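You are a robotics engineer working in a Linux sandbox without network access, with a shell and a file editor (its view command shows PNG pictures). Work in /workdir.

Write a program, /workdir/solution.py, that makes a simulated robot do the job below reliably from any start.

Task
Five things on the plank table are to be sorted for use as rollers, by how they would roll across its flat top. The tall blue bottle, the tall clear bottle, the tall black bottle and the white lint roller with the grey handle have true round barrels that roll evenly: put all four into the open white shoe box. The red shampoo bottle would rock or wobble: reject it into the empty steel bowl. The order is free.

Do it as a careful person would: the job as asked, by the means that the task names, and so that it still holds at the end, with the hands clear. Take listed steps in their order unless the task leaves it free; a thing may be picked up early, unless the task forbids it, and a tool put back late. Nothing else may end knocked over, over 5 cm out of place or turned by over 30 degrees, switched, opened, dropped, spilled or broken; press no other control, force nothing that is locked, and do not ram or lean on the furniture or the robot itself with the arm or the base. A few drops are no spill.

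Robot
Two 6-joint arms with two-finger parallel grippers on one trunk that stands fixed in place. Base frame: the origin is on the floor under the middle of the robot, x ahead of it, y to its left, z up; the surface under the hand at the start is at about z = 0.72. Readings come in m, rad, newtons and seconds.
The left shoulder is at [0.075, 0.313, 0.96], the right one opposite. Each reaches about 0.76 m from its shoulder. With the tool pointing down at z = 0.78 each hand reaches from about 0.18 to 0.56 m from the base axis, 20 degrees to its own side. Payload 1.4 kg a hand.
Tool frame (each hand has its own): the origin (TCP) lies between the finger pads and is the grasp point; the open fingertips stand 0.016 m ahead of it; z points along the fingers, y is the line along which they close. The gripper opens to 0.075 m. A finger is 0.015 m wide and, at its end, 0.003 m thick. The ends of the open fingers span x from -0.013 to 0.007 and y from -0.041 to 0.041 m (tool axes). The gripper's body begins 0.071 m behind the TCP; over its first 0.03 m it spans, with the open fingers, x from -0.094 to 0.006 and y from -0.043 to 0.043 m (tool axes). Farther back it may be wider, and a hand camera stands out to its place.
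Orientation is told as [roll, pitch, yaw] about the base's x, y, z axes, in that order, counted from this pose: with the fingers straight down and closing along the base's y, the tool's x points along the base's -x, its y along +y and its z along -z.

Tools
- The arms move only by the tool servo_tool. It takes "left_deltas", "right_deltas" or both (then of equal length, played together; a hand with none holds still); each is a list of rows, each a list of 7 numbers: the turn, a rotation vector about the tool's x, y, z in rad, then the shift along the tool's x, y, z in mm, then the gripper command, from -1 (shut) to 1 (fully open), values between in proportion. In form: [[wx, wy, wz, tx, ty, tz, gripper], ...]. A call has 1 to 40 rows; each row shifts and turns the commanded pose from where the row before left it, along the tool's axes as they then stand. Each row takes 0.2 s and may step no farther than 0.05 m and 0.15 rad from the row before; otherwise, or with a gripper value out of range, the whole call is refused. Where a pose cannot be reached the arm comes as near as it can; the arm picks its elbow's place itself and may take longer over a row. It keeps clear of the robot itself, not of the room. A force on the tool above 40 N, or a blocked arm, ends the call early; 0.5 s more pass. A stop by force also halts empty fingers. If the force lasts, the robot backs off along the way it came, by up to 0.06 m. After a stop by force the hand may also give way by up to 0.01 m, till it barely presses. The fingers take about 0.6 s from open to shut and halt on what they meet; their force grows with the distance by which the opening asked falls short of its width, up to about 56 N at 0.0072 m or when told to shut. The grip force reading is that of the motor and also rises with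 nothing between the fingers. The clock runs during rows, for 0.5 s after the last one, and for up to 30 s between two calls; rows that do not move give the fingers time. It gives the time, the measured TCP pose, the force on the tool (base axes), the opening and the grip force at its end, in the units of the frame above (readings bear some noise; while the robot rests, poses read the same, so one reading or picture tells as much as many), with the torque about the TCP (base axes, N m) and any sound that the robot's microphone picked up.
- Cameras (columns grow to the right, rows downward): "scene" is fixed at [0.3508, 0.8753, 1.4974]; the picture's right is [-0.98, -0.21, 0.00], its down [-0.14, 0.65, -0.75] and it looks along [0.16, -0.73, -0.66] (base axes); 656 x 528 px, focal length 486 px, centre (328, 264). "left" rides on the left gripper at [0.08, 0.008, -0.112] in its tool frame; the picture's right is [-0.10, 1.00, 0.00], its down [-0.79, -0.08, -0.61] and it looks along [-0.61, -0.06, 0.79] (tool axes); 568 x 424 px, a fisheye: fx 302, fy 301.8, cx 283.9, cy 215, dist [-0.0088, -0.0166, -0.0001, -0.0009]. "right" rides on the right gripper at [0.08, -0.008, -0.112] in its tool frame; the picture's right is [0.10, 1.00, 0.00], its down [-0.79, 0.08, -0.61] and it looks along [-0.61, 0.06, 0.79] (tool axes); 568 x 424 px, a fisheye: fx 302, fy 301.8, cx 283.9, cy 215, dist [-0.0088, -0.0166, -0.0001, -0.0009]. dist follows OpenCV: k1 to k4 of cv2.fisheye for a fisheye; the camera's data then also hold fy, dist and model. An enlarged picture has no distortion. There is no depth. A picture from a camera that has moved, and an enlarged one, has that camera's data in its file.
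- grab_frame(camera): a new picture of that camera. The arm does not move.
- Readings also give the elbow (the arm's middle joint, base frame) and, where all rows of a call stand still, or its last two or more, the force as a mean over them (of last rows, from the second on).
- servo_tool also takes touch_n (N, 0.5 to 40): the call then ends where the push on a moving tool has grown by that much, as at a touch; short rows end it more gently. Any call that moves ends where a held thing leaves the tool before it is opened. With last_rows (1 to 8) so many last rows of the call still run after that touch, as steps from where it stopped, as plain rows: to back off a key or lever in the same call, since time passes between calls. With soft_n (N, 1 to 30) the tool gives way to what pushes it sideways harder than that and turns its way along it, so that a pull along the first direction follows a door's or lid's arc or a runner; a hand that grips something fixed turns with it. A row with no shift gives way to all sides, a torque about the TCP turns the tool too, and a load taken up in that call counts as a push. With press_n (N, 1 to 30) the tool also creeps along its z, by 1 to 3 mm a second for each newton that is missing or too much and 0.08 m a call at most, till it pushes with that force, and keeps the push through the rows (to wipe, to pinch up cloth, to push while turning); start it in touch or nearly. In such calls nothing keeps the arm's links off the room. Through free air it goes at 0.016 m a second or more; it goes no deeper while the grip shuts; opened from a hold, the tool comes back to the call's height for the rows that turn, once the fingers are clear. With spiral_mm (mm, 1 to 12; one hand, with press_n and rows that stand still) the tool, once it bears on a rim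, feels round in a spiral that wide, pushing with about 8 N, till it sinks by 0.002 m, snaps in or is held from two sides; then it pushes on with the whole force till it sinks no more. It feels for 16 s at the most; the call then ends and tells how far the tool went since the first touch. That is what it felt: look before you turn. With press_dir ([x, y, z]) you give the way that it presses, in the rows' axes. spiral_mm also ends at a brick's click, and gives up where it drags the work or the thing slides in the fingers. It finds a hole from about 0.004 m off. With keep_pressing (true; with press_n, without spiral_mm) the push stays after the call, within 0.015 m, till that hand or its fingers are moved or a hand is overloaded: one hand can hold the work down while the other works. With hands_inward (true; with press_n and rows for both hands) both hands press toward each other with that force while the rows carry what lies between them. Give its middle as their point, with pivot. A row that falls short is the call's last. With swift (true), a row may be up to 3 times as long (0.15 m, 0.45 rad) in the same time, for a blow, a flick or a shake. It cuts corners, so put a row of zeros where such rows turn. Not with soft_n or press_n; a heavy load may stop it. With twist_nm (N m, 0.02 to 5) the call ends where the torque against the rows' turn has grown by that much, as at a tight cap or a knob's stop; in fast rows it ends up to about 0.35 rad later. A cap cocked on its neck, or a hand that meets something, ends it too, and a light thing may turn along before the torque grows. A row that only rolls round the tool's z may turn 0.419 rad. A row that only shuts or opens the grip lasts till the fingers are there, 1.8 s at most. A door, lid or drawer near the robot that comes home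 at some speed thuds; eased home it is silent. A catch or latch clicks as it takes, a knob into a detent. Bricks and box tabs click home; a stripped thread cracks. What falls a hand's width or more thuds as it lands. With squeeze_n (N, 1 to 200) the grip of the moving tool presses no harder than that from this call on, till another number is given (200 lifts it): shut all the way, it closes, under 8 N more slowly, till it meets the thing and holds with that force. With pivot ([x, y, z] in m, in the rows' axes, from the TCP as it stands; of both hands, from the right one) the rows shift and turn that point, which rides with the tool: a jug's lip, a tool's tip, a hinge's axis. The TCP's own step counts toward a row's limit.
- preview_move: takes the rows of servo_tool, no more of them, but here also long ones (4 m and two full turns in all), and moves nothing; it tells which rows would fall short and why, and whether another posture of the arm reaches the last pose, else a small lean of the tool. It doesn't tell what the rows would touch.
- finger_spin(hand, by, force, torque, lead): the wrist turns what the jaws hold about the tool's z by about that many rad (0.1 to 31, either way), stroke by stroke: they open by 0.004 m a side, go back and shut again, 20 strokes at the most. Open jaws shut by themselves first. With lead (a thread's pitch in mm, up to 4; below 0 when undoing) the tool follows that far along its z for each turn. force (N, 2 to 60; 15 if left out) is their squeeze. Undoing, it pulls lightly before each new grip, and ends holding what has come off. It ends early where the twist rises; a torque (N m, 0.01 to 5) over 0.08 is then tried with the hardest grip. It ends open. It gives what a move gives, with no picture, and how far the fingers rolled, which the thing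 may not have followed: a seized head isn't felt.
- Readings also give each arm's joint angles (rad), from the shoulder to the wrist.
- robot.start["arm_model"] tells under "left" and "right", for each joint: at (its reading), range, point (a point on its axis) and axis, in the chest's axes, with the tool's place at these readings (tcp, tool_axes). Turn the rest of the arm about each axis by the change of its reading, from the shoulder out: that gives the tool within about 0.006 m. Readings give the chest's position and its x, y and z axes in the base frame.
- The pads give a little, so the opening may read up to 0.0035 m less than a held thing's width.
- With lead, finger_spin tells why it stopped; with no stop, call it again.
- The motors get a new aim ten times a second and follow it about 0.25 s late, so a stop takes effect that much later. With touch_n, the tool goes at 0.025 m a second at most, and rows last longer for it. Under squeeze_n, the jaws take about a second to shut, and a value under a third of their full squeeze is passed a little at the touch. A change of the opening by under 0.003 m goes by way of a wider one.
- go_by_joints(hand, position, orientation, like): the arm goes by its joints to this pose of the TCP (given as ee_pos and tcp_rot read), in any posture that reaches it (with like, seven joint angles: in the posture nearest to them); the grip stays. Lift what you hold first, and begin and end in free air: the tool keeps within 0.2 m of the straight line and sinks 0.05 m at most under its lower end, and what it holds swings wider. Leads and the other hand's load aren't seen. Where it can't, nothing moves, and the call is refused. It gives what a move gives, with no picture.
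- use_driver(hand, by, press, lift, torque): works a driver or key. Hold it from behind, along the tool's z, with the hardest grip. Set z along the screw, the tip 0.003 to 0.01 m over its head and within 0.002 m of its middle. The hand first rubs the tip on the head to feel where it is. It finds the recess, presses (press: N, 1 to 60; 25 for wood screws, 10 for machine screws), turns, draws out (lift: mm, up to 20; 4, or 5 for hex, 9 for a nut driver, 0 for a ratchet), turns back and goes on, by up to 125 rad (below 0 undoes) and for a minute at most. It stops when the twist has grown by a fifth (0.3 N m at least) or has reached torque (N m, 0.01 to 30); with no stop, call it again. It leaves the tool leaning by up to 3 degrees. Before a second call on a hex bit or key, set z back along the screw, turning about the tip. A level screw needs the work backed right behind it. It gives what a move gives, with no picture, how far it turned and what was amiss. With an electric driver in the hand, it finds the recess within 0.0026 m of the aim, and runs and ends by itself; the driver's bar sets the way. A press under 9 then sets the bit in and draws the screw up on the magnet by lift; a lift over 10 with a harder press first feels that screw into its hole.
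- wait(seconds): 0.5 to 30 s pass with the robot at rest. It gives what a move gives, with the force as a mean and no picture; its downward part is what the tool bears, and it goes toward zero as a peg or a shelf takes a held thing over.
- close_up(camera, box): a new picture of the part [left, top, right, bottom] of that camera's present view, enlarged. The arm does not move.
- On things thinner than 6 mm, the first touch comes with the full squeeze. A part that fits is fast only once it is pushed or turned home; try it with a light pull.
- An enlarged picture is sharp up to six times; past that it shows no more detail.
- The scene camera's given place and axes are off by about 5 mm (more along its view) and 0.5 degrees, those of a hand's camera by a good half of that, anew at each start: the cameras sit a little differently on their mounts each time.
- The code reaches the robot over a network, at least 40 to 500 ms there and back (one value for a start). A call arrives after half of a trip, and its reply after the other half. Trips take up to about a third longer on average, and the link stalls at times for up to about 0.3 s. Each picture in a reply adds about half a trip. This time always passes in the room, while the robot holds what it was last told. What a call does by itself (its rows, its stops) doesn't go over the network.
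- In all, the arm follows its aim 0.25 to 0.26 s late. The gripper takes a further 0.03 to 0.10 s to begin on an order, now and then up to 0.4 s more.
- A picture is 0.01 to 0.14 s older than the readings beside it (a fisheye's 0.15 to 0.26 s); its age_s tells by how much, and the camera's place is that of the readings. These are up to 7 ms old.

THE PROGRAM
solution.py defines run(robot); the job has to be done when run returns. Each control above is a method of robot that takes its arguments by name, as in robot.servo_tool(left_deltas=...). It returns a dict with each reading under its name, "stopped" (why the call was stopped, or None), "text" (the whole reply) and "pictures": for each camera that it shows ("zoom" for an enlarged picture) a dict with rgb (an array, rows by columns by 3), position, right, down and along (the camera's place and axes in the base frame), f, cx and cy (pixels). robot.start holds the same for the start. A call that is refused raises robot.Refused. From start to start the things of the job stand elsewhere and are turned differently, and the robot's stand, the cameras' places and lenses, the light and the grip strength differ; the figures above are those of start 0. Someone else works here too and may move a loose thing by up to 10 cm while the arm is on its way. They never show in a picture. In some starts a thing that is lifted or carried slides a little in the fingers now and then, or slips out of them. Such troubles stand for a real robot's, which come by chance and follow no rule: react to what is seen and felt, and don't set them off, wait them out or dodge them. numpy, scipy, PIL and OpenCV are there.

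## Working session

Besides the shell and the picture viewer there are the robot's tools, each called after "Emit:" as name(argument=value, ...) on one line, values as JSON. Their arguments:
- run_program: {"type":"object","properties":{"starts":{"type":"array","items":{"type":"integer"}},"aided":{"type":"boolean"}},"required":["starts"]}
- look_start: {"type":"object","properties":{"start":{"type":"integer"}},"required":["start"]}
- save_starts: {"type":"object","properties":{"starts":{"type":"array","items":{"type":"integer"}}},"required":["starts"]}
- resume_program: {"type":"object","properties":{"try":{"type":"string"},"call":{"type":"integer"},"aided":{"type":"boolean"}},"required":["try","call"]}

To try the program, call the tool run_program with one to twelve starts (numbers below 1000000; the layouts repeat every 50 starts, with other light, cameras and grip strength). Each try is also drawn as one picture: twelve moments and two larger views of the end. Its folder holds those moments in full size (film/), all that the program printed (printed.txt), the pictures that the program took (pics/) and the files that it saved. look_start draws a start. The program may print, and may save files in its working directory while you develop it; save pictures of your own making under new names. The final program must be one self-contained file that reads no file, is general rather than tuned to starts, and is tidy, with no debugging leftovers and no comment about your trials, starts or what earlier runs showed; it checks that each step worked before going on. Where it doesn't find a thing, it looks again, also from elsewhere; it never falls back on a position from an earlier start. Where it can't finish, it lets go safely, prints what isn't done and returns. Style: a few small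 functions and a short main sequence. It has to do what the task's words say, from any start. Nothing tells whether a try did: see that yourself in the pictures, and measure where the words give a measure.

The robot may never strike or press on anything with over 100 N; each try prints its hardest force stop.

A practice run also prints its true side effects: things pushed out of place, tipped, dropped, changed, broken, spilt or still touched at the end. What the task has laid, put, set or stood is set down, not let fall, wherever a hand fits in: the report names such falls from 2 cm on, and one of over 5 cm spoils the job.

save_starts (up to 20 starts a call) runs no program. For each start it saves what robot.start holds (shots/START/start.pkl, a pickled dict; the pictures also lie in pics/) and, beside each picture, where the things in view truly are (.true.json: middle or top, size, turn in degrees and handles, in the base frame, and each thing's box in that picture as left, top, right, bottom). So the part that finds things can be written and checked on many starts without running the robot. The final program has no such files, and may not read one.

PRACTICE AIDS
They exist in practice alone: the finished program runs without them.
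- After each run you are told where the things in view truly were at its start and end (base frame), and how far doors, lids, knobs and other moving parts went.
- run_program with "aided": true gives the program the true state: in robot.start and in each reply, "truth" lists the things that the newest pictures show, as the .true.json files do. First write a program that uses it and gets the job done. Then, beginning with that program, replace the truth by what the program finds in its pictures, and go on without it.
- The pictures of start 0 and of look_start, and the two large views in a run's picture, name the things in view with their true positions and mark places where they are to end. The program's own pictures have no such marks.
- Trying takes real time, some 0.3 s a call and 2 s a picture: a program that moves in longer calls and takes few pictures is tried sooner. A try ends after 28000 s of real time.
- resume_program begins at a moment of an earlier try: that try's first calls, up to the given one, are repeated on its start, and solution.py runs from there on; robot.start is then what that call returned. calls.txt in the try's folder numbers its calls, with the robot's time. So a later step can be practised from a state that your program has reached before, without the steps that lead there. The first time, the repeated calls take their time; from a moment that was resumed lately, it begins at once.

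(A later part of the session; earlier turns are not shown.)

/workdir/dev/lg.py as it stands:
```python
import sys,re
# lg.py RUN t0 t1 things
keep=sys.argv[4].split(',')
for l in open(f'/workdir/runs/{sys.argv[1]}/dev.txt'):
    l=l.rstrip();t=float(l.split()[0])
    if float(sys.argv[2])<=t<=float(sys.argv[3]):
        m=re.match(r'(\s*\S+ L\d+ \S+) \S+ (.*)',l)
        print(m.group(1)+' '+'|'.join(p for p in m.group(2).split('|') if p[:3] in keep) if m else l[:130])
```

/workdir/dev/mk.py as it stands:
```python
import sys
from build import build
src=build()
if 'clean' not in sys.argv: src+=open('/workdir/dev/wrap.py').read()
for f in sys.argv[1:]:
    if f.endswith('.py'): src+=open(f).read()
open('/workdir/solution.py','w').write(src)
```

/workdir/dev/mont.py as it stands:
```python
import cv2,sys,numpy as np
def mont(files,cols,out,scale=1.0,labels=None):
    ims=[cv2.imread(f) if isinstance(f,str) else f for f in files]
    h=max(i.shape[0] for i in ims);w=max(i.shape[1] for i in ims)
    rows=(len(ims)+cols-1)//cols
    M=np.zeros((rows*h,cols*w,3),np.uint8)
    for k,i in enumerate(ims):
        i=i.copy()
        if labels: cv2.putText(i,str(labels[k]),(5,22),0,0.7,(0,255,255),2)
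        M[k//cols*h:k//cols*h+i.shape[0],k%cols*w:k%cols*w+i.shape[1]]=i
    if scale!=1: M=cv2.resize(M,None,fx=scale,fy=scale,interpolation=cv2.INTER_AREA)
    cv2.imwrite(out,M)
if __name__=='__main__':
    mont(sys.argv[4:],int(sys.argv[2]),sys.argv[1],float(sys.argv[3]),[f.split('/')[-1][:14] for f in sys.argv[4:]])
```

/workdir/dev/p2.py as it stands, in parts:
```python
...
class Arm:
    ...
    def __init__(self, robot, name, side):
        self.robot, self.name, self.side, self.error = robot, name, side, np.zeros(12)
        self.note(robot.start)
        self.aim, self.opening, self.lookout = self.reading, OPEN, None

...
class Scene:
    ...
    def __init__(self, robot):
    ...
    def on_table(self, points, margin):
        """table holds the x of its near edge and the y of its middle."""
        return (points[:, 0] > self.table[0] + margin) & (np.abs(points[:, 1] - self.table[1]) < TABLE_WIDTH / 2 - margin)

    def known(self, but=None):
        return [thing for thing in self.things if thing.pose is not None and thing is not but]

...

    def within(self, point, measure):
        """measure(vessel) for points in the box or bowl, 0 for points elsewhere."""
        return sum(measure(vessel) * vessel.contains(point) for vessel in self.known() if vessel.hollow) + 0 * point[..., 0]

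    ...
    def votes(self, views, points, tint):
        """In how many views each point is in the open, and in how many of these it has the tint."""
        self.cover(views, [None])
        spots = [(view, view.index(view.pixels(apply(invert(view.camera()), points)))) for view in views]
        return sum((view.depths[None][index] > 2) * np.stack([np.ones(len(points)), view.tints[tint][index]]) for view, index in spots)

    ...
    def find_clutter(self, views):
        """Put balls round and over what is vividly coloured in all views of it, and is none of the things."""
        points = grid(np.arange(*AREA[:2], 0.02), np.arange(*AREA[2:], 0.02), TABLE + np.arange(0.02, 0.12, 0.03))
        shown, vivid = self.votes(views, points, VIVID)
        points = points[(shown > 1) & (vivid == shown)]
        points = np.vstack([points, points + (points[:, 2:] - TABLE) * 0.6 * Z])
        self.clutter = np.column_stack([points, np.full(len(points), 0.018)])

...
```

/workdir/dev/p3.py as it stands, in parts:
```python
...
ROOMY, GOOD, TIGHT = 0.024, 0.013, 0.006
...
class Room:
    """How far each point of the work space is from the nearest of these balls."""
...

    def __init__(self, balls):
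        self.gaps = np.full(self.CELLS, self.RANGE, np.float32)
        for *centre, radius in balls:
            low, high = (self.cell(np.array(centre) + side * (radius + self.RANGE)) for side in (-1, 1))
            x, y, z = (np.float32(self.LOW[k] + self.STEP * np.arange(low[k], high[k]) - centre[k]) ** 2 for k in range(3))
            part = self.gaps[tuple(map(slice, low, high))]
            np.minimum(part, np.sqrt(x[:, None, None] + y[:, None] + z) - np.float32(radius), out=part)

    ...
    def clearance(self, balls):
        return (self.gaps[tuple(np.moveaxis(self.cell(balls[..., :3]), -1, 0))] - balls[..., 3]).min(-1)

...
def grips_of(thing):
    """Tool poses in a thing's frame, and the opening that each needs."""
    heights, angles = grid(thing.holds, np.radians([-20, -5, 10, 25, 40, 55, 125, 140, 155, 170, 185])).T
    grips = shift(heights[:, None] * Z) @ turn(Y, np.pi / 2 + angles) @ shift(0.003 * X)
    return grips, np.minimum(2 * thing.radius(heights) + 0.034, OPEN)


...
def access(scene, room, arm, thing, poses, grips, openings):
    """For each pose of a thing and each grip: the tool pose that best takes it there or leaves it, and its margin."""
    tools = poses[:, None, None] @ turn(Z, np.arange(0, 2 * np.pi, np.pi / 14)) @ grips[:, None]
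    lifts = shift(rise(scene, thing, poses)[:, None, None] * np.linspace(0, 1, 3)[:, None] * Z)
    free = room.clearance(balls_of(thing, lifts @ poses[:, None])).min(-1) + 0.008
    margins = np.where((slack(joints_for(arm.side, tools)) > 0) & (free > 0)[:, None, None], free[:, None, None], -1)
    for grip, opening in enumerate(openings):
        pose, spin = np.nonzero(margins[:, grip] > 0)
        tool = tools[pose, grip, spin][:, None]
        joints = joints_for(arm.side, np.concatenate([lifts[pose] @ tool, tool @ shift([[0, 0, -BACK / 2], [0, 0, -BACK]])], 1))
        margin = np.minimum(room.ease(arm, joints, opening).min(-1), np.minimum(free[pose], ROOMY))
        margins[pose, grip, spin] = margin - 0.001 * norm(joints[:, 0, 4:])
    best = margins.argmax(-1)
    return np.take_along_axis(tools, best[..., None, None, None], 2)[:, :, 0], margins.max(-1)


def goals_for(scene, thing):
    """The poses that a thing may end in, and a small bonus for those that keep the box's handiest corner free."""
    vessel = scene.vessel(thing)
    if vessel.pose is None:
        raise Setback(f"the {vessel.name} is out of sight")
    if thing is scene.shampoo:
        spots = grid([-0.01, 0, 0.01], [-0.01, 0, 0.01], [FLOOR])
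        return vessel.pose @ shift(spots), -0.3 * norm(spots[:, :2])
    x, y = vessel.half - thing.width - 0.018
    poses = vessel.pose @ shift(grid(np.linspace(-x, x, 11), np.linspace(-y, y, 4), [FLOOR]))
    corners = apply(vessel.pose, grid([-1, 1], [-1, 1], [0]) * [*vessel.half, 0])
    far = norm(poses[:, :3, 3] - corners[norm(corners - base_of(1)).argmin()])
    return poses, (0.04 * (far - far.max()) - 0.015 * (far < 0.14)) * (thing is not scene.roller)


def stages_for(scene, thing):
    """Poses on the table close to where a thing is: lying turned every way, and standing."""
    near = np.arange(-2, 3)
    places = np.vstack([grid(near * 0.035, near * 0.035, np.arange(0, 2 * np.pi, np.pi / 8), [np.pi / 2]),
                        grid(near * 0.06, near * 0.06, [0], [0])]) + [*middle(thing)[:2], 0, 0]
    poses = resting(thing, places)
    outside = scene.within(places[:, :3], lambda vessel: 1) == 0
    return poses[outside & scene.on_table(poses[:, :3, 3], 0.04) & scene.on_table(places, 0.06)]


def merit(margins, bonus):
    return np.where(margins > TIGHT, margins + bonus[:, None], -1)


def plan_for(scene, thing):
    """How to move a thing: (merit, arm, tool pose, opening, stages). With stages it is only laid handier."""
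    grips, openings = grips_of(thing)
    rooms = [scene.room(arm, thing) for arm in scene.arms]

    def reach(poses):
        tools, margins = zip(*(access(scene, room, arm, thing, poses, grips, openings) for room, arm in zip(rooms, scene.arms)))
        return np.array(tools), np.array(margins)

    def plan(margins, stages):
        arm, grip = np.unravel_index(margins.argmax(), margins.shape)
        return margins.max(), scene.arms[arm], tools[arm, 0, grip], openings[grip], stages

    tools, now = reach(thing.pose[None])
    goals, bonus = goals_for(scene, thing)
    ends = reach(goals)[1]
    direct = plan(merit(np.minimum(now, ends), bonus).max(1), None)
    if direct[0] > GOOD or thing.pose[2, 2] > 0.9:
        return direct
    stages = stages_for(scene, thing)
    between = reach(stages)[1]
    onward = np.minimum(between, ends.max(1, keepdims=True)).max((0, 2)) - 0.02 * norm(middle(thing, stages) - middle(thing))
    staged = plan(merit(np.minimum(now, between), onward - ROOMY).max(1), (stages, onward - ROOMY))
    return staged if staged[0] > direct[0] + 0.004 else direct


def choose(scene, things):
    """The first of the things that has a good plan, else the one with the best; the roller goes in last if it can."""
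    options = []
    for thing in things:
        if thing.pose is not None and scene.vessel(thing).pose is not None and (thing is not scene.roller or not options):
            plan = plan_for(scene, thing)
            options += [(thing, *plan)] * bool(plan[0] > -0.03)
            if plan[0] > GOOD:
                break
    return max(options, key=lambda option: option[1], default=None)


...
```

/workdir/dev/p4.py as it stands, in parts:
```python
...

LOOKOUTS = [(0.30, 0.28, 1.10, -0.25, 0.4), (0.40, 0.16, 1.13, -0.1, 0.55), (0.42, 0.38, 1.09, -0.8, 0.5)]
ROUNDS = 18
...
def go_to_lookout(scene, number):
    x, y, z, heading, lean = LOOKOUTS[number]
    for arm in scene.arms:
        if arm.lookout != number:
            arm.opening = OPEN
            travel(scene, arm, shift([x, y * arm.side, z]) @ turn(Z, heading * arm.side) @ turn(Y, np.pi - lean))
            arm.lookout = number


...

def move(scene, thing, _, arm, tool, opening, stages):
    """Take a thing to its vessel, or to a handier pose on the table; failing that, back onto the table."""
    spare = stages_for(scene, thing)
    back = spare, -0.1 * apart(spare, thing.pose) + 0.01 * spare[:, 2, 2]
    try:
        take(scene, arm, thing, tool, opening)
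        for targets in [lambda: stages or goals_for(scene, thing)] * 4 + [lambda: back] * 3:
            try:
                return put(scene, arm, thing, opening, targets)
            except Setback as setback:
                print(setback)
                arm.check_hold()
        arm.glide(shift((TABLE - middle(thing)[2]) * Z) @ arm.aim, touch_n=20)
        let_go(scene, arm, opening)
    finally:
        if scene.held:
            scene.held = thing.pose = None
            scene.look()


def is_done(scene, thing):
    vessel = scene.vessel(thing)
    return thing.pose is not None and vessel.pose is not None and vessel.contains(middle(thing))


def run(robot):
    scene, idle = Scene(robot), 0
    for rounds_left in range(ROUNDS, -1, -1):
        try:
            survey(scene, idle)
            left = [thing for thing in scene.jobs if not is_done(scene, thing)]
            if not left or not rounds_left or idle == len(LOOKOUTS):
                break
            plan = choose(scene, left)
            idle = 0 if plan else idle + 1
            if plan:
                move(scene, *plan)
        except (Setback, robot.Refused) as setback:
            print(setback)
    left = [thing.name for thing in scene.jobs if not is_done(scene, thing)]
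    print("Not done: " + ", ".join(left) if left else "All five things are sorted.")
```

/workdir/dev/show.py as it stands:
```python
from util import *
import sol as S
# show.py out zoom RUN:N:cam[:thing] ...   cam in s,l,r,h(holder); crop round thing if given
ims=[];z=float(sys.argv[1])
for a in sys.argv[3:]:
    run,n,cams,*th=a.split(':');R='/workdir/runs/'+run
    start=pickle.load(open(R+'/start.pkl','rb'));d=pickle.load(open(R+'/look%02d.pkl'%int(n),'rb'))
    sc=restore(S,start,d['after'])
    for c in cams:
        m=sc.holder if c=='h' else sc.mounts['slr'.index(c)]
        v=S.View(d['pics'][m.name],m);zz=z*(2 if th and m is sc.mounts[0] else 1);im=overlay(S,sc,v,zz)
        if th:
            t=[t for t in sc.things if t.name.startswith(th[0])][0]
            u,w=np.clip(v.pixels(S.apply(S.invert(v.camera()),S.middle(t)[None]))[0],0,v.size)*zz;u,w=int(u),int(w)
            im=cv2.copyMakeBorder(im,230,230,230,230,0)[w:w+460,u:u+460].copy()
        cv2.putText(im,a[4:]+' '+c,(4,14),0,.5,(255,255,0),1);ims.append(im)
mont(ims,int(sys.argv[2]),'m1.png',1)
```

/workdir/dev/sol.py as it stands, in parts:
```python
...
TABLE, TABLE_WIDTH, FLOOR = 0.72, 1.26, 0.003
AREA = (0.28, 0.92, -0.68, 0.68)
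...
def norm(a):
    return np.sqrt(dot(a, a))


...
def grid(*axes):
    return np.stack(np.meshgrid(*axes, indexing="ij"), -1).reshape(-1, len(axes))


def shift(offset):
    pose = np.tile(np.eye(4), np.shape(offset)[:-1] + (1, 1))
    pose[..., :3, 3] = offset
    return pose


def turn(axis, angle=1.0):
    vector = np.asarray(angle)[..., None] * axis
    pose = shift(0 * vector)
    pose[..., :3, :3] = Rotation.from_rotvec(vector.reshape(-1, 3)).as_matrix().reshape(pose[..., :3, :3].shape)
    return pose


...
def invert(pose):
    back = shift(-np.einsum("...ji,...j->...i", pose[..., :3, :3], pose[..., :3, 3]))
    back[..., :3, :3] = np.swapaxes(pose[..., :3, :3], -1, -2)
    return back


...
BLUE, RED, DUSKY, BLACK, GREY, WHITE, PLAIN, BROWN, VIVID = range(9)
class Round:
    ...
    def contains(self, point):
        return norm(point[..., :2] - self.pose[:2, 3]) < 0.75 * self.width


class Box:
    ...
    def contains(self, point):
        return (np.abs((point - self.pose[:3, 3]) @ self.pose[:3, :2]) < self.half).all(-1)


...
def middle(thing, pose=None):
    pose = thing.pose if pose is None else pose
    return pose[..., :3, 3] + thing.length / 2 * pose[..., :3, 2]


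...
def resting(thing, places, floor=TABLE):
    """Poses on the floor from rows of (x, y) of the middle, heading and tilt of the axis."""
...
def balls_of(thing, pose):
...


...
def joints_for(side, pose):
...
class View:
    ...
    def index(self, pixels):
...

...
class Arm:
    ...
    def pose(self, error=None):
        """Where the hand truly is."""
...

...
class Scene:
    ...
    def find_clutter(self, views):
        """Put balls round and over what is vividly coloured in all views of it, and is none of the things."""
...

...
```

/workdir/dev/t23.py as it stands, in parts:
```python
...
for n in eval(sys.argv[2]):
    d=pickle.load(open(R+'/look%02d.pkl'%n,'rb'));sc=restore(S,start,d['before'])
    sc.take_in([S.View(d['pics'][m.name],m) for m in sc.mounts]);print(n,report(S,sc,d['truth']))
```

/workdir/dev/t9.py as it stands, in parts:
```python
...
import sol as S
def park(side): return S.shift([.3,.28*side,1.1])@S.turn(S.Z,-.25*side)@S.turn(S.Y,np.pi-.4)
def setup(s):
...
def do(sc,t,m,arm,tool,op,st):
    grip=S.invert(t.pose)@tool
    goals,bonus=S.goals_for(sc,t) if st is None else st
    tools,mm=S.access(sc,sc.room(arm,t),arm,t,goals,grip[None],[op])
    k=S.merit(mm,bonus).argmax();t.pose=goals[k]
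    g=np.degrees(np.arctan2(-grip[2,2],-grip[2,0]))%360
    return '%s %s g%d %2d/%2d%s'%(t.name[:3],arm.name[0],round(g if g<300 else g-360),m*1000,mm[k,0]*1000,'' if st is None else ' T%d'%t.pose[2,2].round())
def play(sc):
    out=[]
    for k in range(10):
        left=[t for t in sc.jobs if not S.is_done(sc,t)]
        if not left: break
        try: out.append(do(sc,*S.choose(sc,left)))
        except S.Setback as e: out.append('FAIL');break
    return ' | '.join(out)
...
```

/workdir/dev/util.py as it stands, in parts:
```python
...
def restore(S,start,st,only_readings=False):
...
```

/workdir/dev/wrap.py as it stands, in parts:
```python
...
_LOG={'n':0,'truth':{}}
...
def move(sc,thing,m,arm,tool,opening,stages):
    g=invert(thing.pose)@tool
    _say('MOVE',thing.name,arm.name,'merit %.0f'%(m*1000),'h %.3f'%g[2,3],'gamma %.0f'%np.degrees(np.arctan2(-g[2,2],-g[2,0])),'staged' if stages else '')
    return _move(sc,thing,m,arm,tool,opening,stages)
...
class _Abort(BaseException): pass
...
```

```bash
cd /workdir/dev; cat > t24.py <<'E'
from util import *
import sol as S,glob,collections
D=collections.defaultdict(list)
for R in sorted(glob.glob('/workdir/runs/%s*'%sys.argv[1])):
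    start=pickle.load(open(R+'/start.pkl','rb'));prev={};big=[]
    for f in sorted(glob.glob(R+'/look*.pkl'),key=lambda f:int(f.split('look')[1][:-4]))[1:45]:
        d=pickle.load(open(f,'rb'));a=restore(S,start,d['before']);b=restore(S,start,d['after'])
        if d['tag']=='survey' or a.box.pose is None or b.box.pose is None: continue
        g=b.box.pose[:3,3]-a.box.pose[:3,3]
        for x,y in zip(a.arms,b.arms):
            if x.lookout is not None: continue
            e=(y.pose()[:3,3]-x.pose()[:3,3]-g)*1000;D[d['tag']].append(e)
            if np.linalg.norm(e)>7: big.append('L%s %s %s'%(f[-6:-4],d['tag'][:3],e.round().astype(int).tolist()))
    print(R[-8:],' '.join(big))
for k,v in D.items(): print(k,len(v),np.mean(v,0).round(1),np.std(v,0).round(1),np.abs(v).max(0).round())
E
python3 t24.py 012; python3 - <<'E'
from util import *
import sol as S
for x,y,z,h,l in [(0.30, 0.28, 1.10, -0.57, 0.4),(0.28, 0.28, 1.08, -0.57, 0.5),(0.27, 0.28, 1.08, -0.57, 0.55),(0.27, 0.28, 1.1, -0.57, 0.55),(0.40, 0.16, 1.13, -0.1, 0.55),(0.40, 0.16, 1.12, -0.1, 0.7), (0.42, 0.38, 1.09, -0.8, 0.5),(0.42, 0.38, 1.08, -0.7, 0.7)]:
    print((x,y,z,h,l),[S.joints_for(s,S.shift([x,y*s,z])@S.turn(S.Z,.14+h*s)@S.turn(S.Y,np.pi-l)).round(2) for s in(1,-1)])
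E
```

```text
2_start0 
_start11 
2_start2 L01 tak [4, -10, -1]
_start25 L13 tak [-9, 2, -10] L27 tak [-5, -1, -5]
2_start4 
2_start8 L01 tak [-9, 0, -9] L07 tak [17, 3, 5] L14 tak [5, 5, 4] L28 tak [6, -2, 5]
take 38 [ 1.  -0.8 -0.6] [4.1 2.6 3.1] [17. 10. 10.]
reach_for 59 [-0.3  0.   0.1] [1.3 1.1 1.3] [5. 3. 5.]
put 79 [-0.1  0.2 -0. ] [0.9 1.5 1.3] [3. 6. 4.]
set_down 36 [-0.  -0.2 -0.2] [0.9 0.6 1.3] [3. 2. 5.]
move 1 [ 0.2  1.  -0.3] [0. 0. 0.] [0. 1. 0.]
(0.3, 0.28, 1.1, -0.57, 0.4) [array([-0.05, -0.19,  1.27,  1.69, -0.15,  0.36]), array([ 0.02, -0.16,  1.24,  1.75,  0.25, -0.65])]
(0.28, 0.28, 1.08, -0.57, 0.5) [array([-0.02, -0.38,  1.51,  1.55, -0.19,  0.37]), array([-0.04, -0.34,  1.47,  1.62,  0.33, -0.68])]
(0.27, 0.28, 1.08, -0.57, 0.55) [array([ 0.  , -0.46,  1.57,  1.53, -0.22,  0.38]), array([-0.07, -0.4 ,  1.52,  1.61,  0.38, -0.7 ])]
(0.27, 0.28, 1.1, -0.57, 0.55) [array([ 0.  , -0.42,  1.46,  1.6 , -0.22,  0.38]), array([-0.07, -0.37,  1.41,  1.68,  0.38, -0.7 ])]
(0.4, 0.16, 1.13, -0.1, 0.55) [array([-0.45,  0.23,  0.74,  1.68,  0.25, -0.43]), array([ 0.41,  0.19,  0.8 ,  1.61, -0.09,  0.15])]
(0.4, 0.16, 1.12, -0.1, 0.7) [array([-0.49,  0.05,  1.06,  1.4 ,  0.33, -0.42]), array([ 0.43,  0.  ,  1.12,  1.32, -0.12,  0.14])]
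(0.42, 0.38, 1.09, -0.8, 0.5) [array([ 0.31,  0.3 ,  0.8 ,  1.75, -0.41,  0.91]), array([-0.33,  0.41,  0.63,  1.94,  0.47, -1.23])]
(0.42, 0.38, 1.08, -0.7, 0.7) [array([ 0.38,  0.11,  1.14,  1.43, -0.55,  0.81]), array([-0.41,  0.25,  0.95,  1.68,  0.66, -1.16])]
```

```bash
cd /workdir/dev; python3 - <<'E'
s=open('p2.py').read()
s=s.replace('''    def within(self''','''    def is_done(self, thing):
        vessel = self.vessel(thing)
        return thing.pose is not None and vessel.pose is not None and vessel.contains(middle(thing))

    def undone(self):
        return [thing for thing in self.jobs if not self.is_done(thing)]

    def within(self''')
open('p2.py','w').write(s)

s=open('p3.py').read()
s=s.replace('''    def __init__(self, balls):
        self.gaps = np.full(self.CELLS, self.RANGE, np.float32)
''','''    def __init__(self, balls, besides=None):
        self.gaps = besides.gaps.copy() if besides else np.full(self.CELLS, self.RANGE, np.float32)
''')
s=s.replace('''    return poses, (0.04 * (far - far.max()) - 0.015 * (far < 0.14)) * (thing is not scene.roller)
''','''    return poses, 0.02 * (far - far.max()) * (thing is not scene.roller)


def prospects(scene, thing, poses):
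    """For each pose of a thing in its vessel: the least margin with which the others can then go in, one by one."""
    def margins(room, other, poses):
        return np.array([access(scene, room, arm, other, poses, *grips_of(other))[1].max(1) for arm in scene.arms])

    rest = [other for other in scene.undone() if other in scene.known(but=thing) and scene.vessel(other) is scene.vessel(thing)]
    fixed = Room(np.vstack([balls_of(other, other.pose) for other in scene.known(but=thing) if other not in rest]))
    able, least = {other: margins(fixed, other, other.pose[None]) > TIGHT for other in rest}, np.full(len(poses), ROOMY)
    for number, pose in enumerate(poses):
        room = Room(balls_of(thing, pose), fixed)
        for other in rest:
            goals, bonus = goals_for(scene, other)
            margin = np.where(able[other], margins(room, other, goals), 0).max(0).clip(0, 0.018)
            best = (margin + bonus).argmax()
            least[number], room = min(least[number], margin[best]), Room(balls_of(other, goals[best]), room)
    return least
''')
a=s.index('def stages_for');b=s.index('def choose')
s=s[:a]+'''def stages_for(scene, thing):
    """Poses on the table close to where a thing is: standing, and if it lies now, lying turned every way."""
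    near = np.arange(-2, 3)
    places = np.vstack([grid(near * 0.035, near * 0.035, np.arange(0, 2 * np.pi, np.pi / 8), [np.pi / 2]),
                        grid(near * 0.06, near * 0.06, [0], [0])]) + [*middle(thing)[:2], 0, 0]
    poses = resting(thing, places)
    outside = scene.within(places[:, :3], lambda vessel: 1) == 0
    natural = poses[:, 2, 2] > thing.pose[2, 2] - 0.5
    return poses[outside & natural & scene.on_table(poses[:, :3, 3], 0.04) & scene.on_table(places, 0.06)]


def merit(margins, bonus):
    return np.where(margins > TIGHT, margins + bonus[:, None], -1)


def plan_for(scene, thing):
    """How to move a thing: (merit, arm, tool pose, opening, targets); targets() gives poses and a bonus for each.

    Where no grip both takes it up and sets it into its vessel, it is first put down handier on the table.
    """
    grips, openings = grips_of(thing)
    rooms = [scene.room(arm, thing) for arm in scene.arms]

    def reach(poses):
        tools, margins = zip(*(access(scene, room, arm, thing, poses, grips, openings) for room, arm in zip(rooms, scene.arms)))
        return np.array(tools), np.array(margins)

    def plan(margins, targets):
        margins = merit(np.minimum(now, margins), targets()[1]).max(1)
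        arm, grip = np.unravel_index(margins.argmax(), margins.shape)
        return margins.max(), scene.arms[arm], tools[arm, 0, grip], openings[grip], targets

    tools, now = reach(thing.pose[None])
    goals, bonus = goals_for(scene, thing)
    last = reach(goals)[1]
    usable, outlook = last.max((0, 2)) > TIGHT, np.zeros(len(goals))
    outlook[usable] = prospects(scene, thing, goals[usable])
    bonus = bonus + 1.5 * (np.minimum(outlook, 0.018) - 0.018)
    direct = plan(last, lambda: (goals_for(scene, thing)[0], bonus))
    if direct[0] > (GOOD if thing.pose[2, 2] < 0.9 else -0.5):
        return direct
    stages = stages_for(scene, thing)
    between = reach(stages)[1]
    onward = merit(np.minimum(between, merit(last, bonus - bonus.max()).max(1, keepdims=True)), np.zeros(len(stages))).max((0, 2))
    onward += bonus.max() - ROOMY - 0.02 * norm(middle(thing, stages) - middle(thing))
    staged = plan(between, lambda: (stages, onward))
    return staged if staged[0] > direct[0] + 0.004 else direct


'''+s[b:]
s=s.replace("bool(plan[0] > -0.03)","bool(plan[0] > -0.5)")
open('p3.py','w').write(s)

s=open('p4.py').read()
a=s.index('def is_done');b=s.index('def run')
s=s[:a]+s[b:]
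s=s.replace("LOOKOUTS = [(0.30, 0.28, 1.10, -0.25, 0.4), (0.40, 0.16, 1.13, -0.1, 0.55), (0.42, 0.38, 1.09, -0.8, 0.5)]",
 "LOOKOUTS = [(0.28, 0.28, 1.07, -0.57, 0.45), (0.39, 0.17, 1.12, -0.1, 0.65), (0.37, 0.38, 1.07, -0.7, 0.65)]")
s=s.replace("turn(Z, heading * arm.side)","turn(Z, 0.14 + heading * arm.side)")
s=s.replace("def move(scene, thing, _, arm, tool, opening, stages):","def move(scene, thing, _, arm, tool, opening, wanted):")
s=s.replace("[lambda: stages or goals_for(scene, thing)] * 4","[wanted] * 4")
s=s.replace('''            left = [thing for thing in scene.jobs if not is_done(scene, thing)]
            if not left or not rounds_left or idle == len(LOOKOUTS):
                break
            plan = choose(scene, left)
''','''            if not scene.undone() or not rounds_left or idle == len(LOOKOUTS):
                break
            plan = choose(scene, scene.undone())
''')
s=s.replace("left = [thing.name for thing in scene.jobs if not is_done(scene, thing)]","left = [thing.name for thing in scene.undone()]")
open('p4.py','w').write(s)
s=open('wrap.py').read()
s=s.replace("'staged' if stages else ''","'staged' if len(stages()[0]) not in (9,44) else ''")
s=s.replace("    g=invert(thing.pose)@tool\n","    g=invert(thing.pose)@tool;_LOG['mv']=_LOG.get('mv',0)+1\n    if _LOG['mv']>11: raise _Abort()\n")
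open('wrap.py','w').write(s)
s=open('t9.py').read()
s=s.replace("def park(side): return S.shift([.3,.28*side,1.1])@S.turn(S.Z,-.25*side)@S.turn(S.Y,np.pi-.4)","def park(side): return S.shift([.28,.28*side,1.07])@S.turn(S.Z,.14-.57*side)@S.turn(S.Y,np.pi-.45)")
s=s.replace("goals,bonus=S.goals_for(sc,t) if st is None else st","goals,bonus=st();st=None if len(goals) in(9,44) else 1")
s=s.replace("left=[t for t in sc.jobs if not S.is_done(sc,t)]","left=sc.undone()")
s=s.replace("except S.Setback as e:","except (S.Setback,TypeError) as e:")
open('t9.py','w').write(s)
E
python3 mk.py; export OMP_NUM_THREADS=1; (timeout 570 python3 t9.py "range(1,30,2)" > o1.txt 2>&1 & timeout 570 python3 t9.py "range(0,30,2)" > o2.txt 2>&1; wait); cat o1.txt o2.txt | cut -c1-170
```

```text
 1 15s red r g40 22/23 | cle r g10 21/22 | bla l g10 20/23 | blu l g10 17/20 | lin l g155 19/22 T0 | lin l g25 20/20
 3 18s red r g55 23/23 | cle l g25 23/23 | bla l g25 21/23 | blu l g25 18/21 | lin l g-5 16/22 T0 | lin l g10 18/18
 5 19s red r g55 23/23 | cle l g25 22/23 | bla l g25 21/23 | blu l g10 20/23 | lin l g170 18/23 T0 | lin l g40 18/18
 7 26s red r g55 23/23 | cle l g25 23/23 | bla r g10 21/23 | blu l g25 18/23 | lin l g185 17/23 T0 | lin l g40 18/18
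 9 19s red r g55 23/23 | cle l g25 22/23 | bla l g25 21/23 | blu l g10 20/23 | lin l g155 17/22 T0 | lin l g40 18/18
11 19s red r g55 23/23 | cle l g25 15/23 | bla l g25 20/23 | blu r g25 18/18 | lin l g-20  7/22 T0 | lin l g10 19/19
13 30s red r g55 23/23 | bla r g10 22/23 | cle r g10 20/23 | blu l g10 18/21 | lin l g10 17/22 T0 | lin l g25 19/19
15 19s red r g25 23/23 | cle r g10 22/23 | bla r g10 21/23 | blu l g10 18/21 | lin l g10 16/22 T0 | lin l g25 19/19
17 26s red r g40 23/23 | cle l g25 23/23 | bla l g25 21/23 | blu l g25 16/23 | lin l g10 19/19
19 19s red r g55 23/23 | cle l g10 22/23 | bla l g25 20/23 | blu r g10 18/18 | lin l g25 21/21
21 23s red r g55 23/23 | cle l g25 23/23 | bla l g25 21/23 | blu l g10 20/23 | lin l g185 17/23 T0 | lin l g40 18/18
23 15s red r g55 23/23 | cle l g10 22/23 | bla r g10 18/18 | blu l g10 21/23 | lin l g185 17/22 T0 | lin l g10 20/20
25 14s red r g55 23/23 | cle r g10 15/18 | bla r g10 17/19 | blu l g10 20/23 | lin l g170 17/22 T0 | lin l g25 19/19
27 14s red r g40 23/23 | cle l g25 22/23 | bla l g25 19/23 | blu l g10 16/18 | lin l g10 16/16
29 23s red r g55 23/23 | cle l g25 22/23 | bla l g25 21/23 | blu l g25 19/19 | lin l g155 21/22 T0 | lin l g25 22/23
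 0 21s red r g55 23/23 | cle l g25 22/23 | bla r g10 20/23 | blu l g25 18/19 | lin l g170 19/22 T0 | lin l g25 22/22
 2 12s red r g40 23/23 | cle l g10 22/23 | bla r g10 18/18 | blu l g10 21/23 | lin l g170 18/22 T0 | lin l g10 20/20
 4 28s red r g55 23/23 | cle r g25 22/23 | bla r g10 21/23 | blu l g25 20/23 | lin l g185 17/23 T0 | lin l g40 18/18
 6 28s red r g40 23/23 | cle l g25 23/23 | bla l g25 21/23 | blu l g25 20/23 | lin l g185 17/22 T0 | lin l g40 19/19
 8 10s red r g55 23/23 | cle l g10 20/21 | bla l g10 16/21 | blu l g10 15/17 | lin l g170 17/22 T0 | lin l g25 19/19
10 20s red r g55 23/23 | cle l g25 23/23 | bla l g25 21/23 | blu l g10 20/23 | lin l g10 17/22 T0 | lin l g25 18/18
12 28s red r g55 23/23 | cle l g25 22/23 | bla l g25 21/23 | blu l g25 20/23 | lin l g-20 16/22 T0 | lin l g10 19/19
14 18s red r g55 23/23 | cle r g10 22/23 | bla l g10 19/22 | blu l g10 19/23 | lin l g10 18/18
16 29s red r g40 23/23 | cle r g25 23/23 | bla l g25 21/23 | blu l g25 20/23 | lin l g40 19/19
18 24s red r g55 23/23 | cle r g10 20/21 | bla l g10 19/23 | blu l g10 20/23 | lin l g25 12/19
20 12s red r g40 23/23 | cle l g10 22/23 | bla r g10 18/18 | blu l g10 20/23 | lin l g155 17/22 T0 | lin l g25 19/19
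22 33s red r g55 23/23 | cle l g25 22/23 | bla l g25 21/23 | blu l g25 20/23 | lin l g185 16/23 T0 | lin l g40 19/19
24 24s red r g55 23/23 | cle r g10 20/21 | bla l g25 21/23 | blu l g25 20/23 | lin l g-20  9/22 T0 | lin l g10 19/19
26 20s red r g55 23/24 | cle l g25 22/23 | bla l g25 20/23 | blu l g25 19/19 | lin l g10 19/19
28 12s red r g55 23/23 | cle l g25 16/19 | bla r g10 20/21 | blu l g10 20/23 | lin l g155 17/22 T0 | lin l g25 18/18
```

```bash
cd /workdir/dev; for s in 0 8 4 11; do echo == $s; grep -v " L[0-9]\|GRASP\|MOVE [rcb]\|RELEASE [rcb]" ../runs/012_start$s/dev.txt | cut -c1-110; done; python3 lg.py 012_start0 380 480 blu,lin | cut -c1-100; python3 show.py 1.2 3 012_start0:34:sl:lin 012_start0:35:sl:lin 012_start0:36:sl:lin
```

```text
== 0
  6.6 TRAVEL go_to_lookout r 33 33 33 33 33 33 33 30 23 17 13 min 13
263.0 MOVE lint roller left merit 20 h 0.062 gamma 10 staged
291.9 STOP stopped in row 5 (left hand): the held thing left the tool; the commanded pose is now the measured 
291.9 SETBACK stopped in row 5 (left hand): the held thing left the tool; the commanded pose is now the measur
307.6 MOVE lint roller left merit 21 h 0.068 gamma 155 staged
366.2 RELEASE lint roller at [603. 384. 746.] tilt 90.3 w 0.0509
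375.2 MOVE lint roller left merit 22 h 0.175 gamma 25 
442.7 RELEASE lint roller at [575. 223. 723.] tilt 0.4 w 0.0258
479.6 TRAVEL go_to_lookout l 17 15 13 10 7 4 1 0 -3 -6 -8 min -8
482.3 REACH left hand out of reach, approached as far as the arm can: row 7 (row 7: joint 4 at its end (1 is a
482.3 TRAVEL go_to_lookout r 16 14 12 9 6 3 0 -2 -5 -7 -9 min -9
484.7 REACH right hand out of reach, approached as far as the arm can: row 7 (row 7: joint 4 at its end (1 is 
484.7 TRAVEL go_to_lookout l -1 0 0 2 4 6 8 10 12 14 15 min -1
490.4 TRAVEL go_to_lookout r 0 0 1 3 5 6 8 10 12 14 15 min 0
548.3 END real 863s cpu 149s
== 8
  5.8 TRAVEL go_to_lookout r 33 33 33 33 33 33 33 29 23 17 13 min 13
361.5 MOVE lint roller left merit 20 h 0.067 gamma 140 staged
432.0 RELEASE lint roller at [631. 367. 743.] tilt 90.3 w 0.0507
441.0 MOVE lint roller left merit 22 h 0.175 gamma 25 
507.9 RELEASE lint roller at [686. 257. 721.] tilt 0.8 w 0.0296
516.3 END real 814s cpu 176s
== 4
299.6 MOVE lint roller left merit 21 h 0.181 gamma -175 staged
353.0 RELEASE lint roller at [441. 184. 744.] tilt 89.8 w 0.029
361.2 MOVE lint roller left merit 20 h 0.176 gamma 40 
430.8 RELEASE lint roller at [562.  95. 724.] tilt 1.1 w 0.0295
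438.7 END real 754s cpu 130s
== 11
  5.3 TRAVEL go_to_lookout r 33 33 33 33 33 33 33 30 23 17 13 min 13
297.6 MOVE lint roller left merit 18 h 0.175 gamma -20 staged
348.3 RELEASE lint roller at [508. 227. 743.] tilt 89.5 w 0.0294
357.4 MOVE lint roller left merit 20 h 0.175 gamma 10 
417.6 RELEASE lint roller at [604.  -6. 720.] tilt 0.6 w 0.0298
426.3 END real 716s cpu 141s
387.6 L32 take blu -5,-3,0 1.6/94|lin -4,0,0 2.1/80
397.0 L33 reach_ blu -5,-3,0 1.6/94|lin -4,-1,0 1.8/77
397.0 GRASP off [ 0.5 -1.1 -0.4] rot 3
403.1 L34 put blu -5,-3,0 1.6/94|lin -4,-1,0 1.8/80
418.8 L35 put blu -5,-1,0 1.0/88|lin -4,-1,0 1.6/61
430.6 L36 set_do blu -5,-2,0 1.0/69|lin -5,-1,0 1.3/64
442.7 RELEASE lint roller at [575. 223. 723.] tilt 0.4 w 0.0258
450.1 L37 survey blu -5,-2,0 2.0/82|lin -3,-3,0 2.0/67
465.3 L38 survey blu -3,-1,0 2.2/75|lin -3,-1,0 2.1/64
479.6 TRAVEL go_to_lookout l 17 15 13 10 7 4 1 0 -3 -6 -8 min -8
```

View /workdir/dev/m1.png

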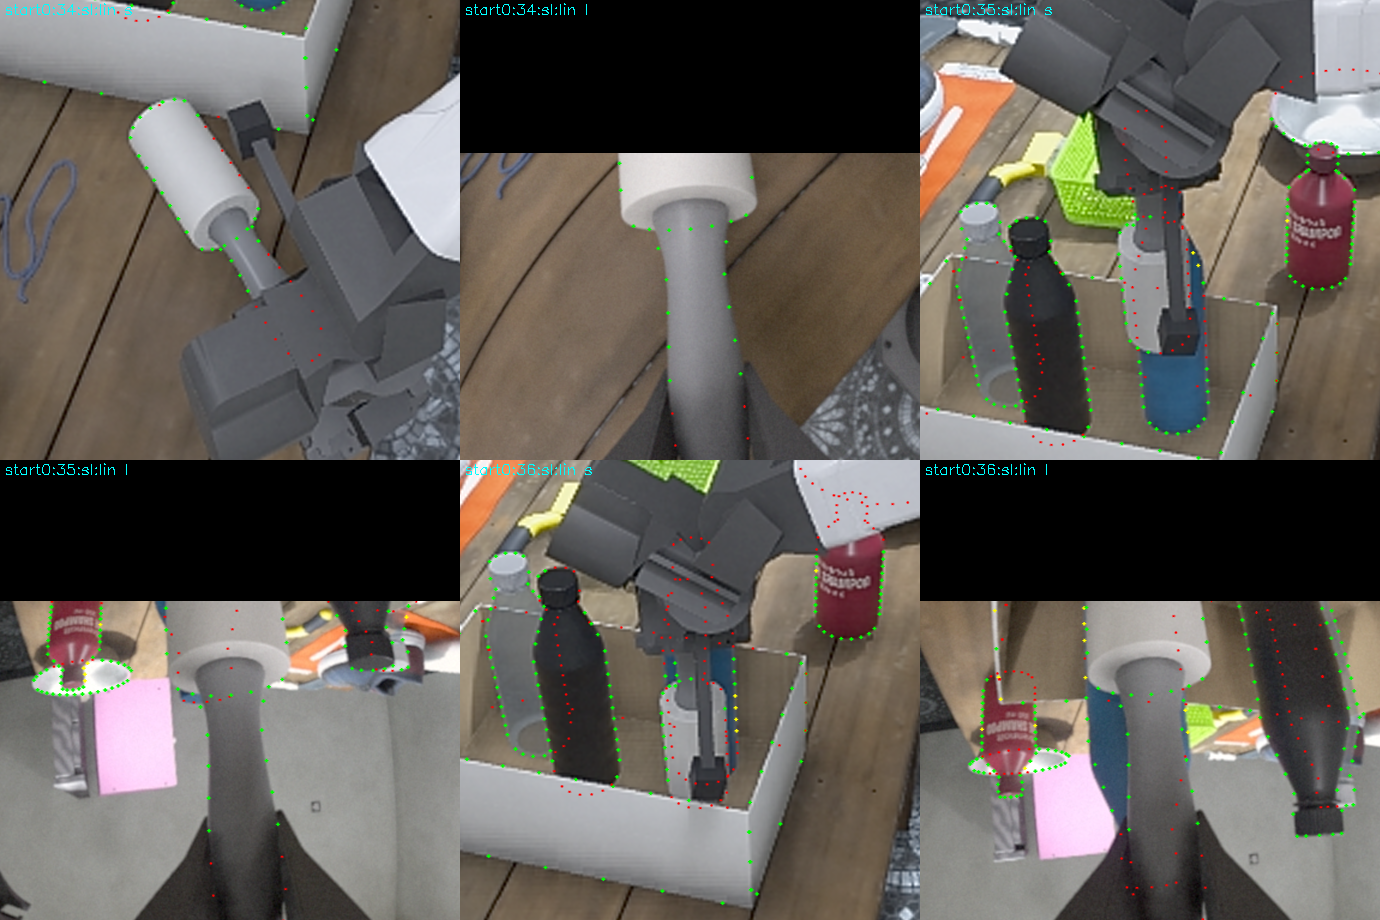

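```bash
cd /workdir/dev; grep "survey\|MOVE" ../runs/012_start0/dev.txt | cut -c1-190
```

```text
 10.1 L00 survey 23s blu -1,-1,1 3.0/94|red -4,-1,1 2.4/82|ste -4,0,0 2.9/94|sho -1,-3,0 1.6/85|bla -3,-2,1 2.1/87|lin 0,-1,0 2.2/87|cle -2,0,1 2.6/84
 10.1 MOVE clear bottle left merit 22 h 0.187 gamma 10 
111.6 L07 survey 2s blu -3,-1,1 3.0/94|red -5,-2,1 2.6/84|ste -5,-1,0 2.9/93|sho -2,-2,0 1.5/86|bla -4,-2,1 2.5/89|lin -1,0,0 2.2/84|cle -2,-4,0 1.9/79
111.6 MOVE black bottle left merit 20 h 0.207 gamma 25 
188.2 L14 survey 3s blu -3,0,1 3.0/93|red -5,-2,1 2.9/84|ste -5,-1,0 2.9/93|sho -3,-2,0 1.5/86|bla -3,-3,0 2.0/85|lin -2,0,0 2.2/85|cle -3,-3,0 1.1/78
188.2 MOVE blue bottle left merit 18 h 0.228 gamma 40 
263.0 L21 survey 2s blu -3,-2,0 2.3/91|red -5,-2,1 3.0/84|ste -5,-1,0 2.9/93|sho -2,-2,0 1.4/88|bla -3,-3,0 2.0/87|lin -2,0,0 2.7/81|cle -2,-3,0 0.9/76
263.0 MOVE lint roller left merit 20 h 0.062 gamma 10 staged
307.6 L25 survey 2s blu -4,-3,0 2.3/92|red -6,-2,1 3.0/84|ste -6,-1,0 2.9/93|sho -3,-3,0 1.5/89|bla -4,-3,0 2.0/87|lin -3,0,0 2.8/82|cle -3,-3,0 0.9/75
307.6 MOVE lint roller left merit 21 h 0.068 gamma 155 staged
375.2 L31 survey 2s blu -4,-3,0 2.3/91|red -6,-2,1 3.0/84|ste -6,-1,0 2.9/94|sho -4,-3,0 1.4/87|bla -4,-3,0 2.0/86|lin -3,-1,0 2.7/78|cle -3,-4,0 0.9/76
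375.2 MOVE lint roller left merit 22 h 0.175 gamma 25 
450.1 L37 survey 2s blu -5,-2,0 2.0/82|red -6,-2,1 3.0/84|ste -7,-1,0 2.9/93|sho -4,-3,0 1.4/89|bla -4,-3,0 1.8/84|lin -3,-3,0 2.0/67|cle -4,-4,0 0.9/75
465.3 L38 survey 2s blu -3,-1,0 2.2/75|red -4,-2,1 2.6/80|ste -4,-1,0 2.4/94|sho -3,-1,0 1.6/85|bla -3,-2,0 1.7/80|lin -3,-1,0 2.1/64|cle -3,-2,0 1.4/75
484.7 L39 survey 2s blu -3,0,0 1.4/79|red -4,0,1 2.2/82|ste -2,0,0 1.5/91|sho -3,0,0 1.7/88|bla -3,0,0 1.7/85|lin -3,0,0 1.7/70|cle -2,0,0 1.1/77
492.9 MOVE red shampoo bottle right merit 24 h 0.138 gamma 55 
548.3 L45 survey 2s blu 0,3,0 1.9/84|red 1,2,0 2.6/73|ste 2,3,0 2.6/90|sho -1,4,0 1.4/87|bla 0,4,0 1.7/86|lin 0,3,0 2.0/69|cle 0,3,0 0.9/76
```

```bash
cd /workdir/dev; cat > t25.py <<'E'
from util import *
import sol as S,glob
ims=[]
for a in sys.argv[1:]:
    run,n=a.split(':');R='/workdir/runs/'+run;start=pickle.load(open(R+'/start.pkl','rb'));d=pickle.load(open(R+'/look%02d.pkl'%int(n),'rb'));sc=restore(S,start,d['after'])
    vs=[S.View(d['pics'][m.name],m) for m in sc.mounts];sc.find_clutter(vs)
    im=np.full((300,560,3),255,np.uint8);P=lambda p:(int(280-p[1]*400),int(400-p[0]*400))
    for b in sc.clutter[np.argsort(sc.clutter[:,2])]: cv2.circle(im,P(b),7,(0,int(255-(b[2]-.72)*1400),255),-1)
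    for t in sc.known():
        for b in S.balls_of(t,t.pose): cv2.circle(im,P(b),int(b[3]*400),(150,0,0),1)
    for k,o in d['truth'].items():
        if k.split()[-1] not in('bottle','lid','peg','jaw','box','bowl','roller'): cv2.putText(im,'+'+k[:9],(P(o['centre'])[0]-4,P(o['centre'])[1]+3),0,.35,(0,0,0),1)
    cv2.putText(im,a,(4,290),0,.5,(0,0,0),1);ims.append(im)
mont(ims,3,'m1.png',1)
E
python3 t25.py 012_start0:0 012_start0:21 012_start0:39 012_start4:0 012_start8:0 012_start2:0 012_start11:0 012_start25:0 012_start4:14
```

```text
(no output)
```

View /workdir/dev/m1.png

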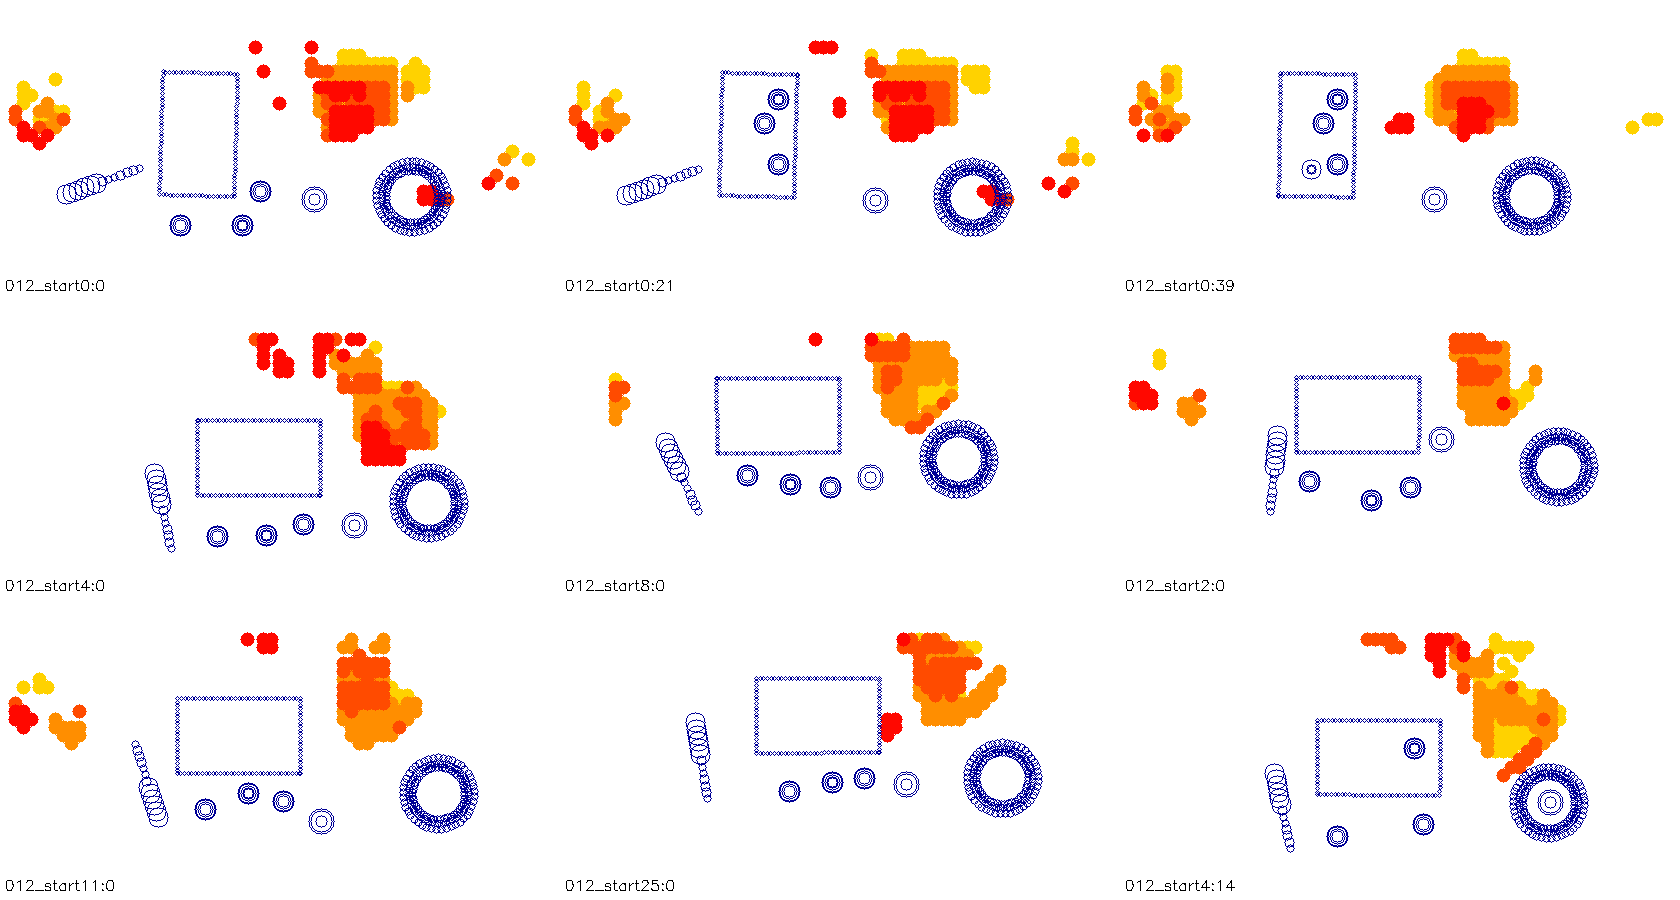

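```bash
cd /workdir/dev; python3 - <<'E'
s=open('p2.py').read()
s=s.replace('''        """Put balls round and over what is vividly coloured in all views of it, and is none of the things."""
        points = grid(np.arange(*AREA[:2], 0.02), np.arange(*AREA[2:], 0.02), TABLE + np.arange(0.02, 0.12, 0.03))
        shown, vivid = self.votes(views, points, VIVID)
        points = points[(shown > 1) & (vivid == shown)]
''','''        """Put balls round and over what is vividly coloured from the table up in all views, and is none of the things."""
        points = grid(np.arange(*AREA[:2], 0.02), np.arange(*AREA[2:], 0.02), TABLE + np.linspace(0.015, 0.105, 4))
        shown, vivid = self.votes(views, points, VIVID).reshape(2, -1, 4)
        solid = ((shown > 1) & (vivid == shown)).cumprod(1).ravel()
        points = points[(solid > 0) & self.on_table(points, 0) & (self.within(points, lambda vessel: 1) == 0)]
''')
open('p2.py','w').write(s)
s=open('p3.py').read()
s=s.replace('''    free = room.clearance(balls_of(thing, lifts @ poses[:, None])).min(-1) + 0.008
''','''    excused = 0.02 if np.array_equal(poses[0], thing.pose) else [0.008, 0.005, 0.001]
    free = (room.clearance(balls_of(thing, lifts @ poses[:, None])) + excused).min(-1)
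''')
open('p3.py','w').write(s)
E
python3 mk.py; python3 t25.py 012_start0:0 012_start0:21 012_start0:39 012_start4:0 012_start8:0 012_start2:0 012_start11:0 012_start25:0 012_start4:14
```

```text
(no output)
```

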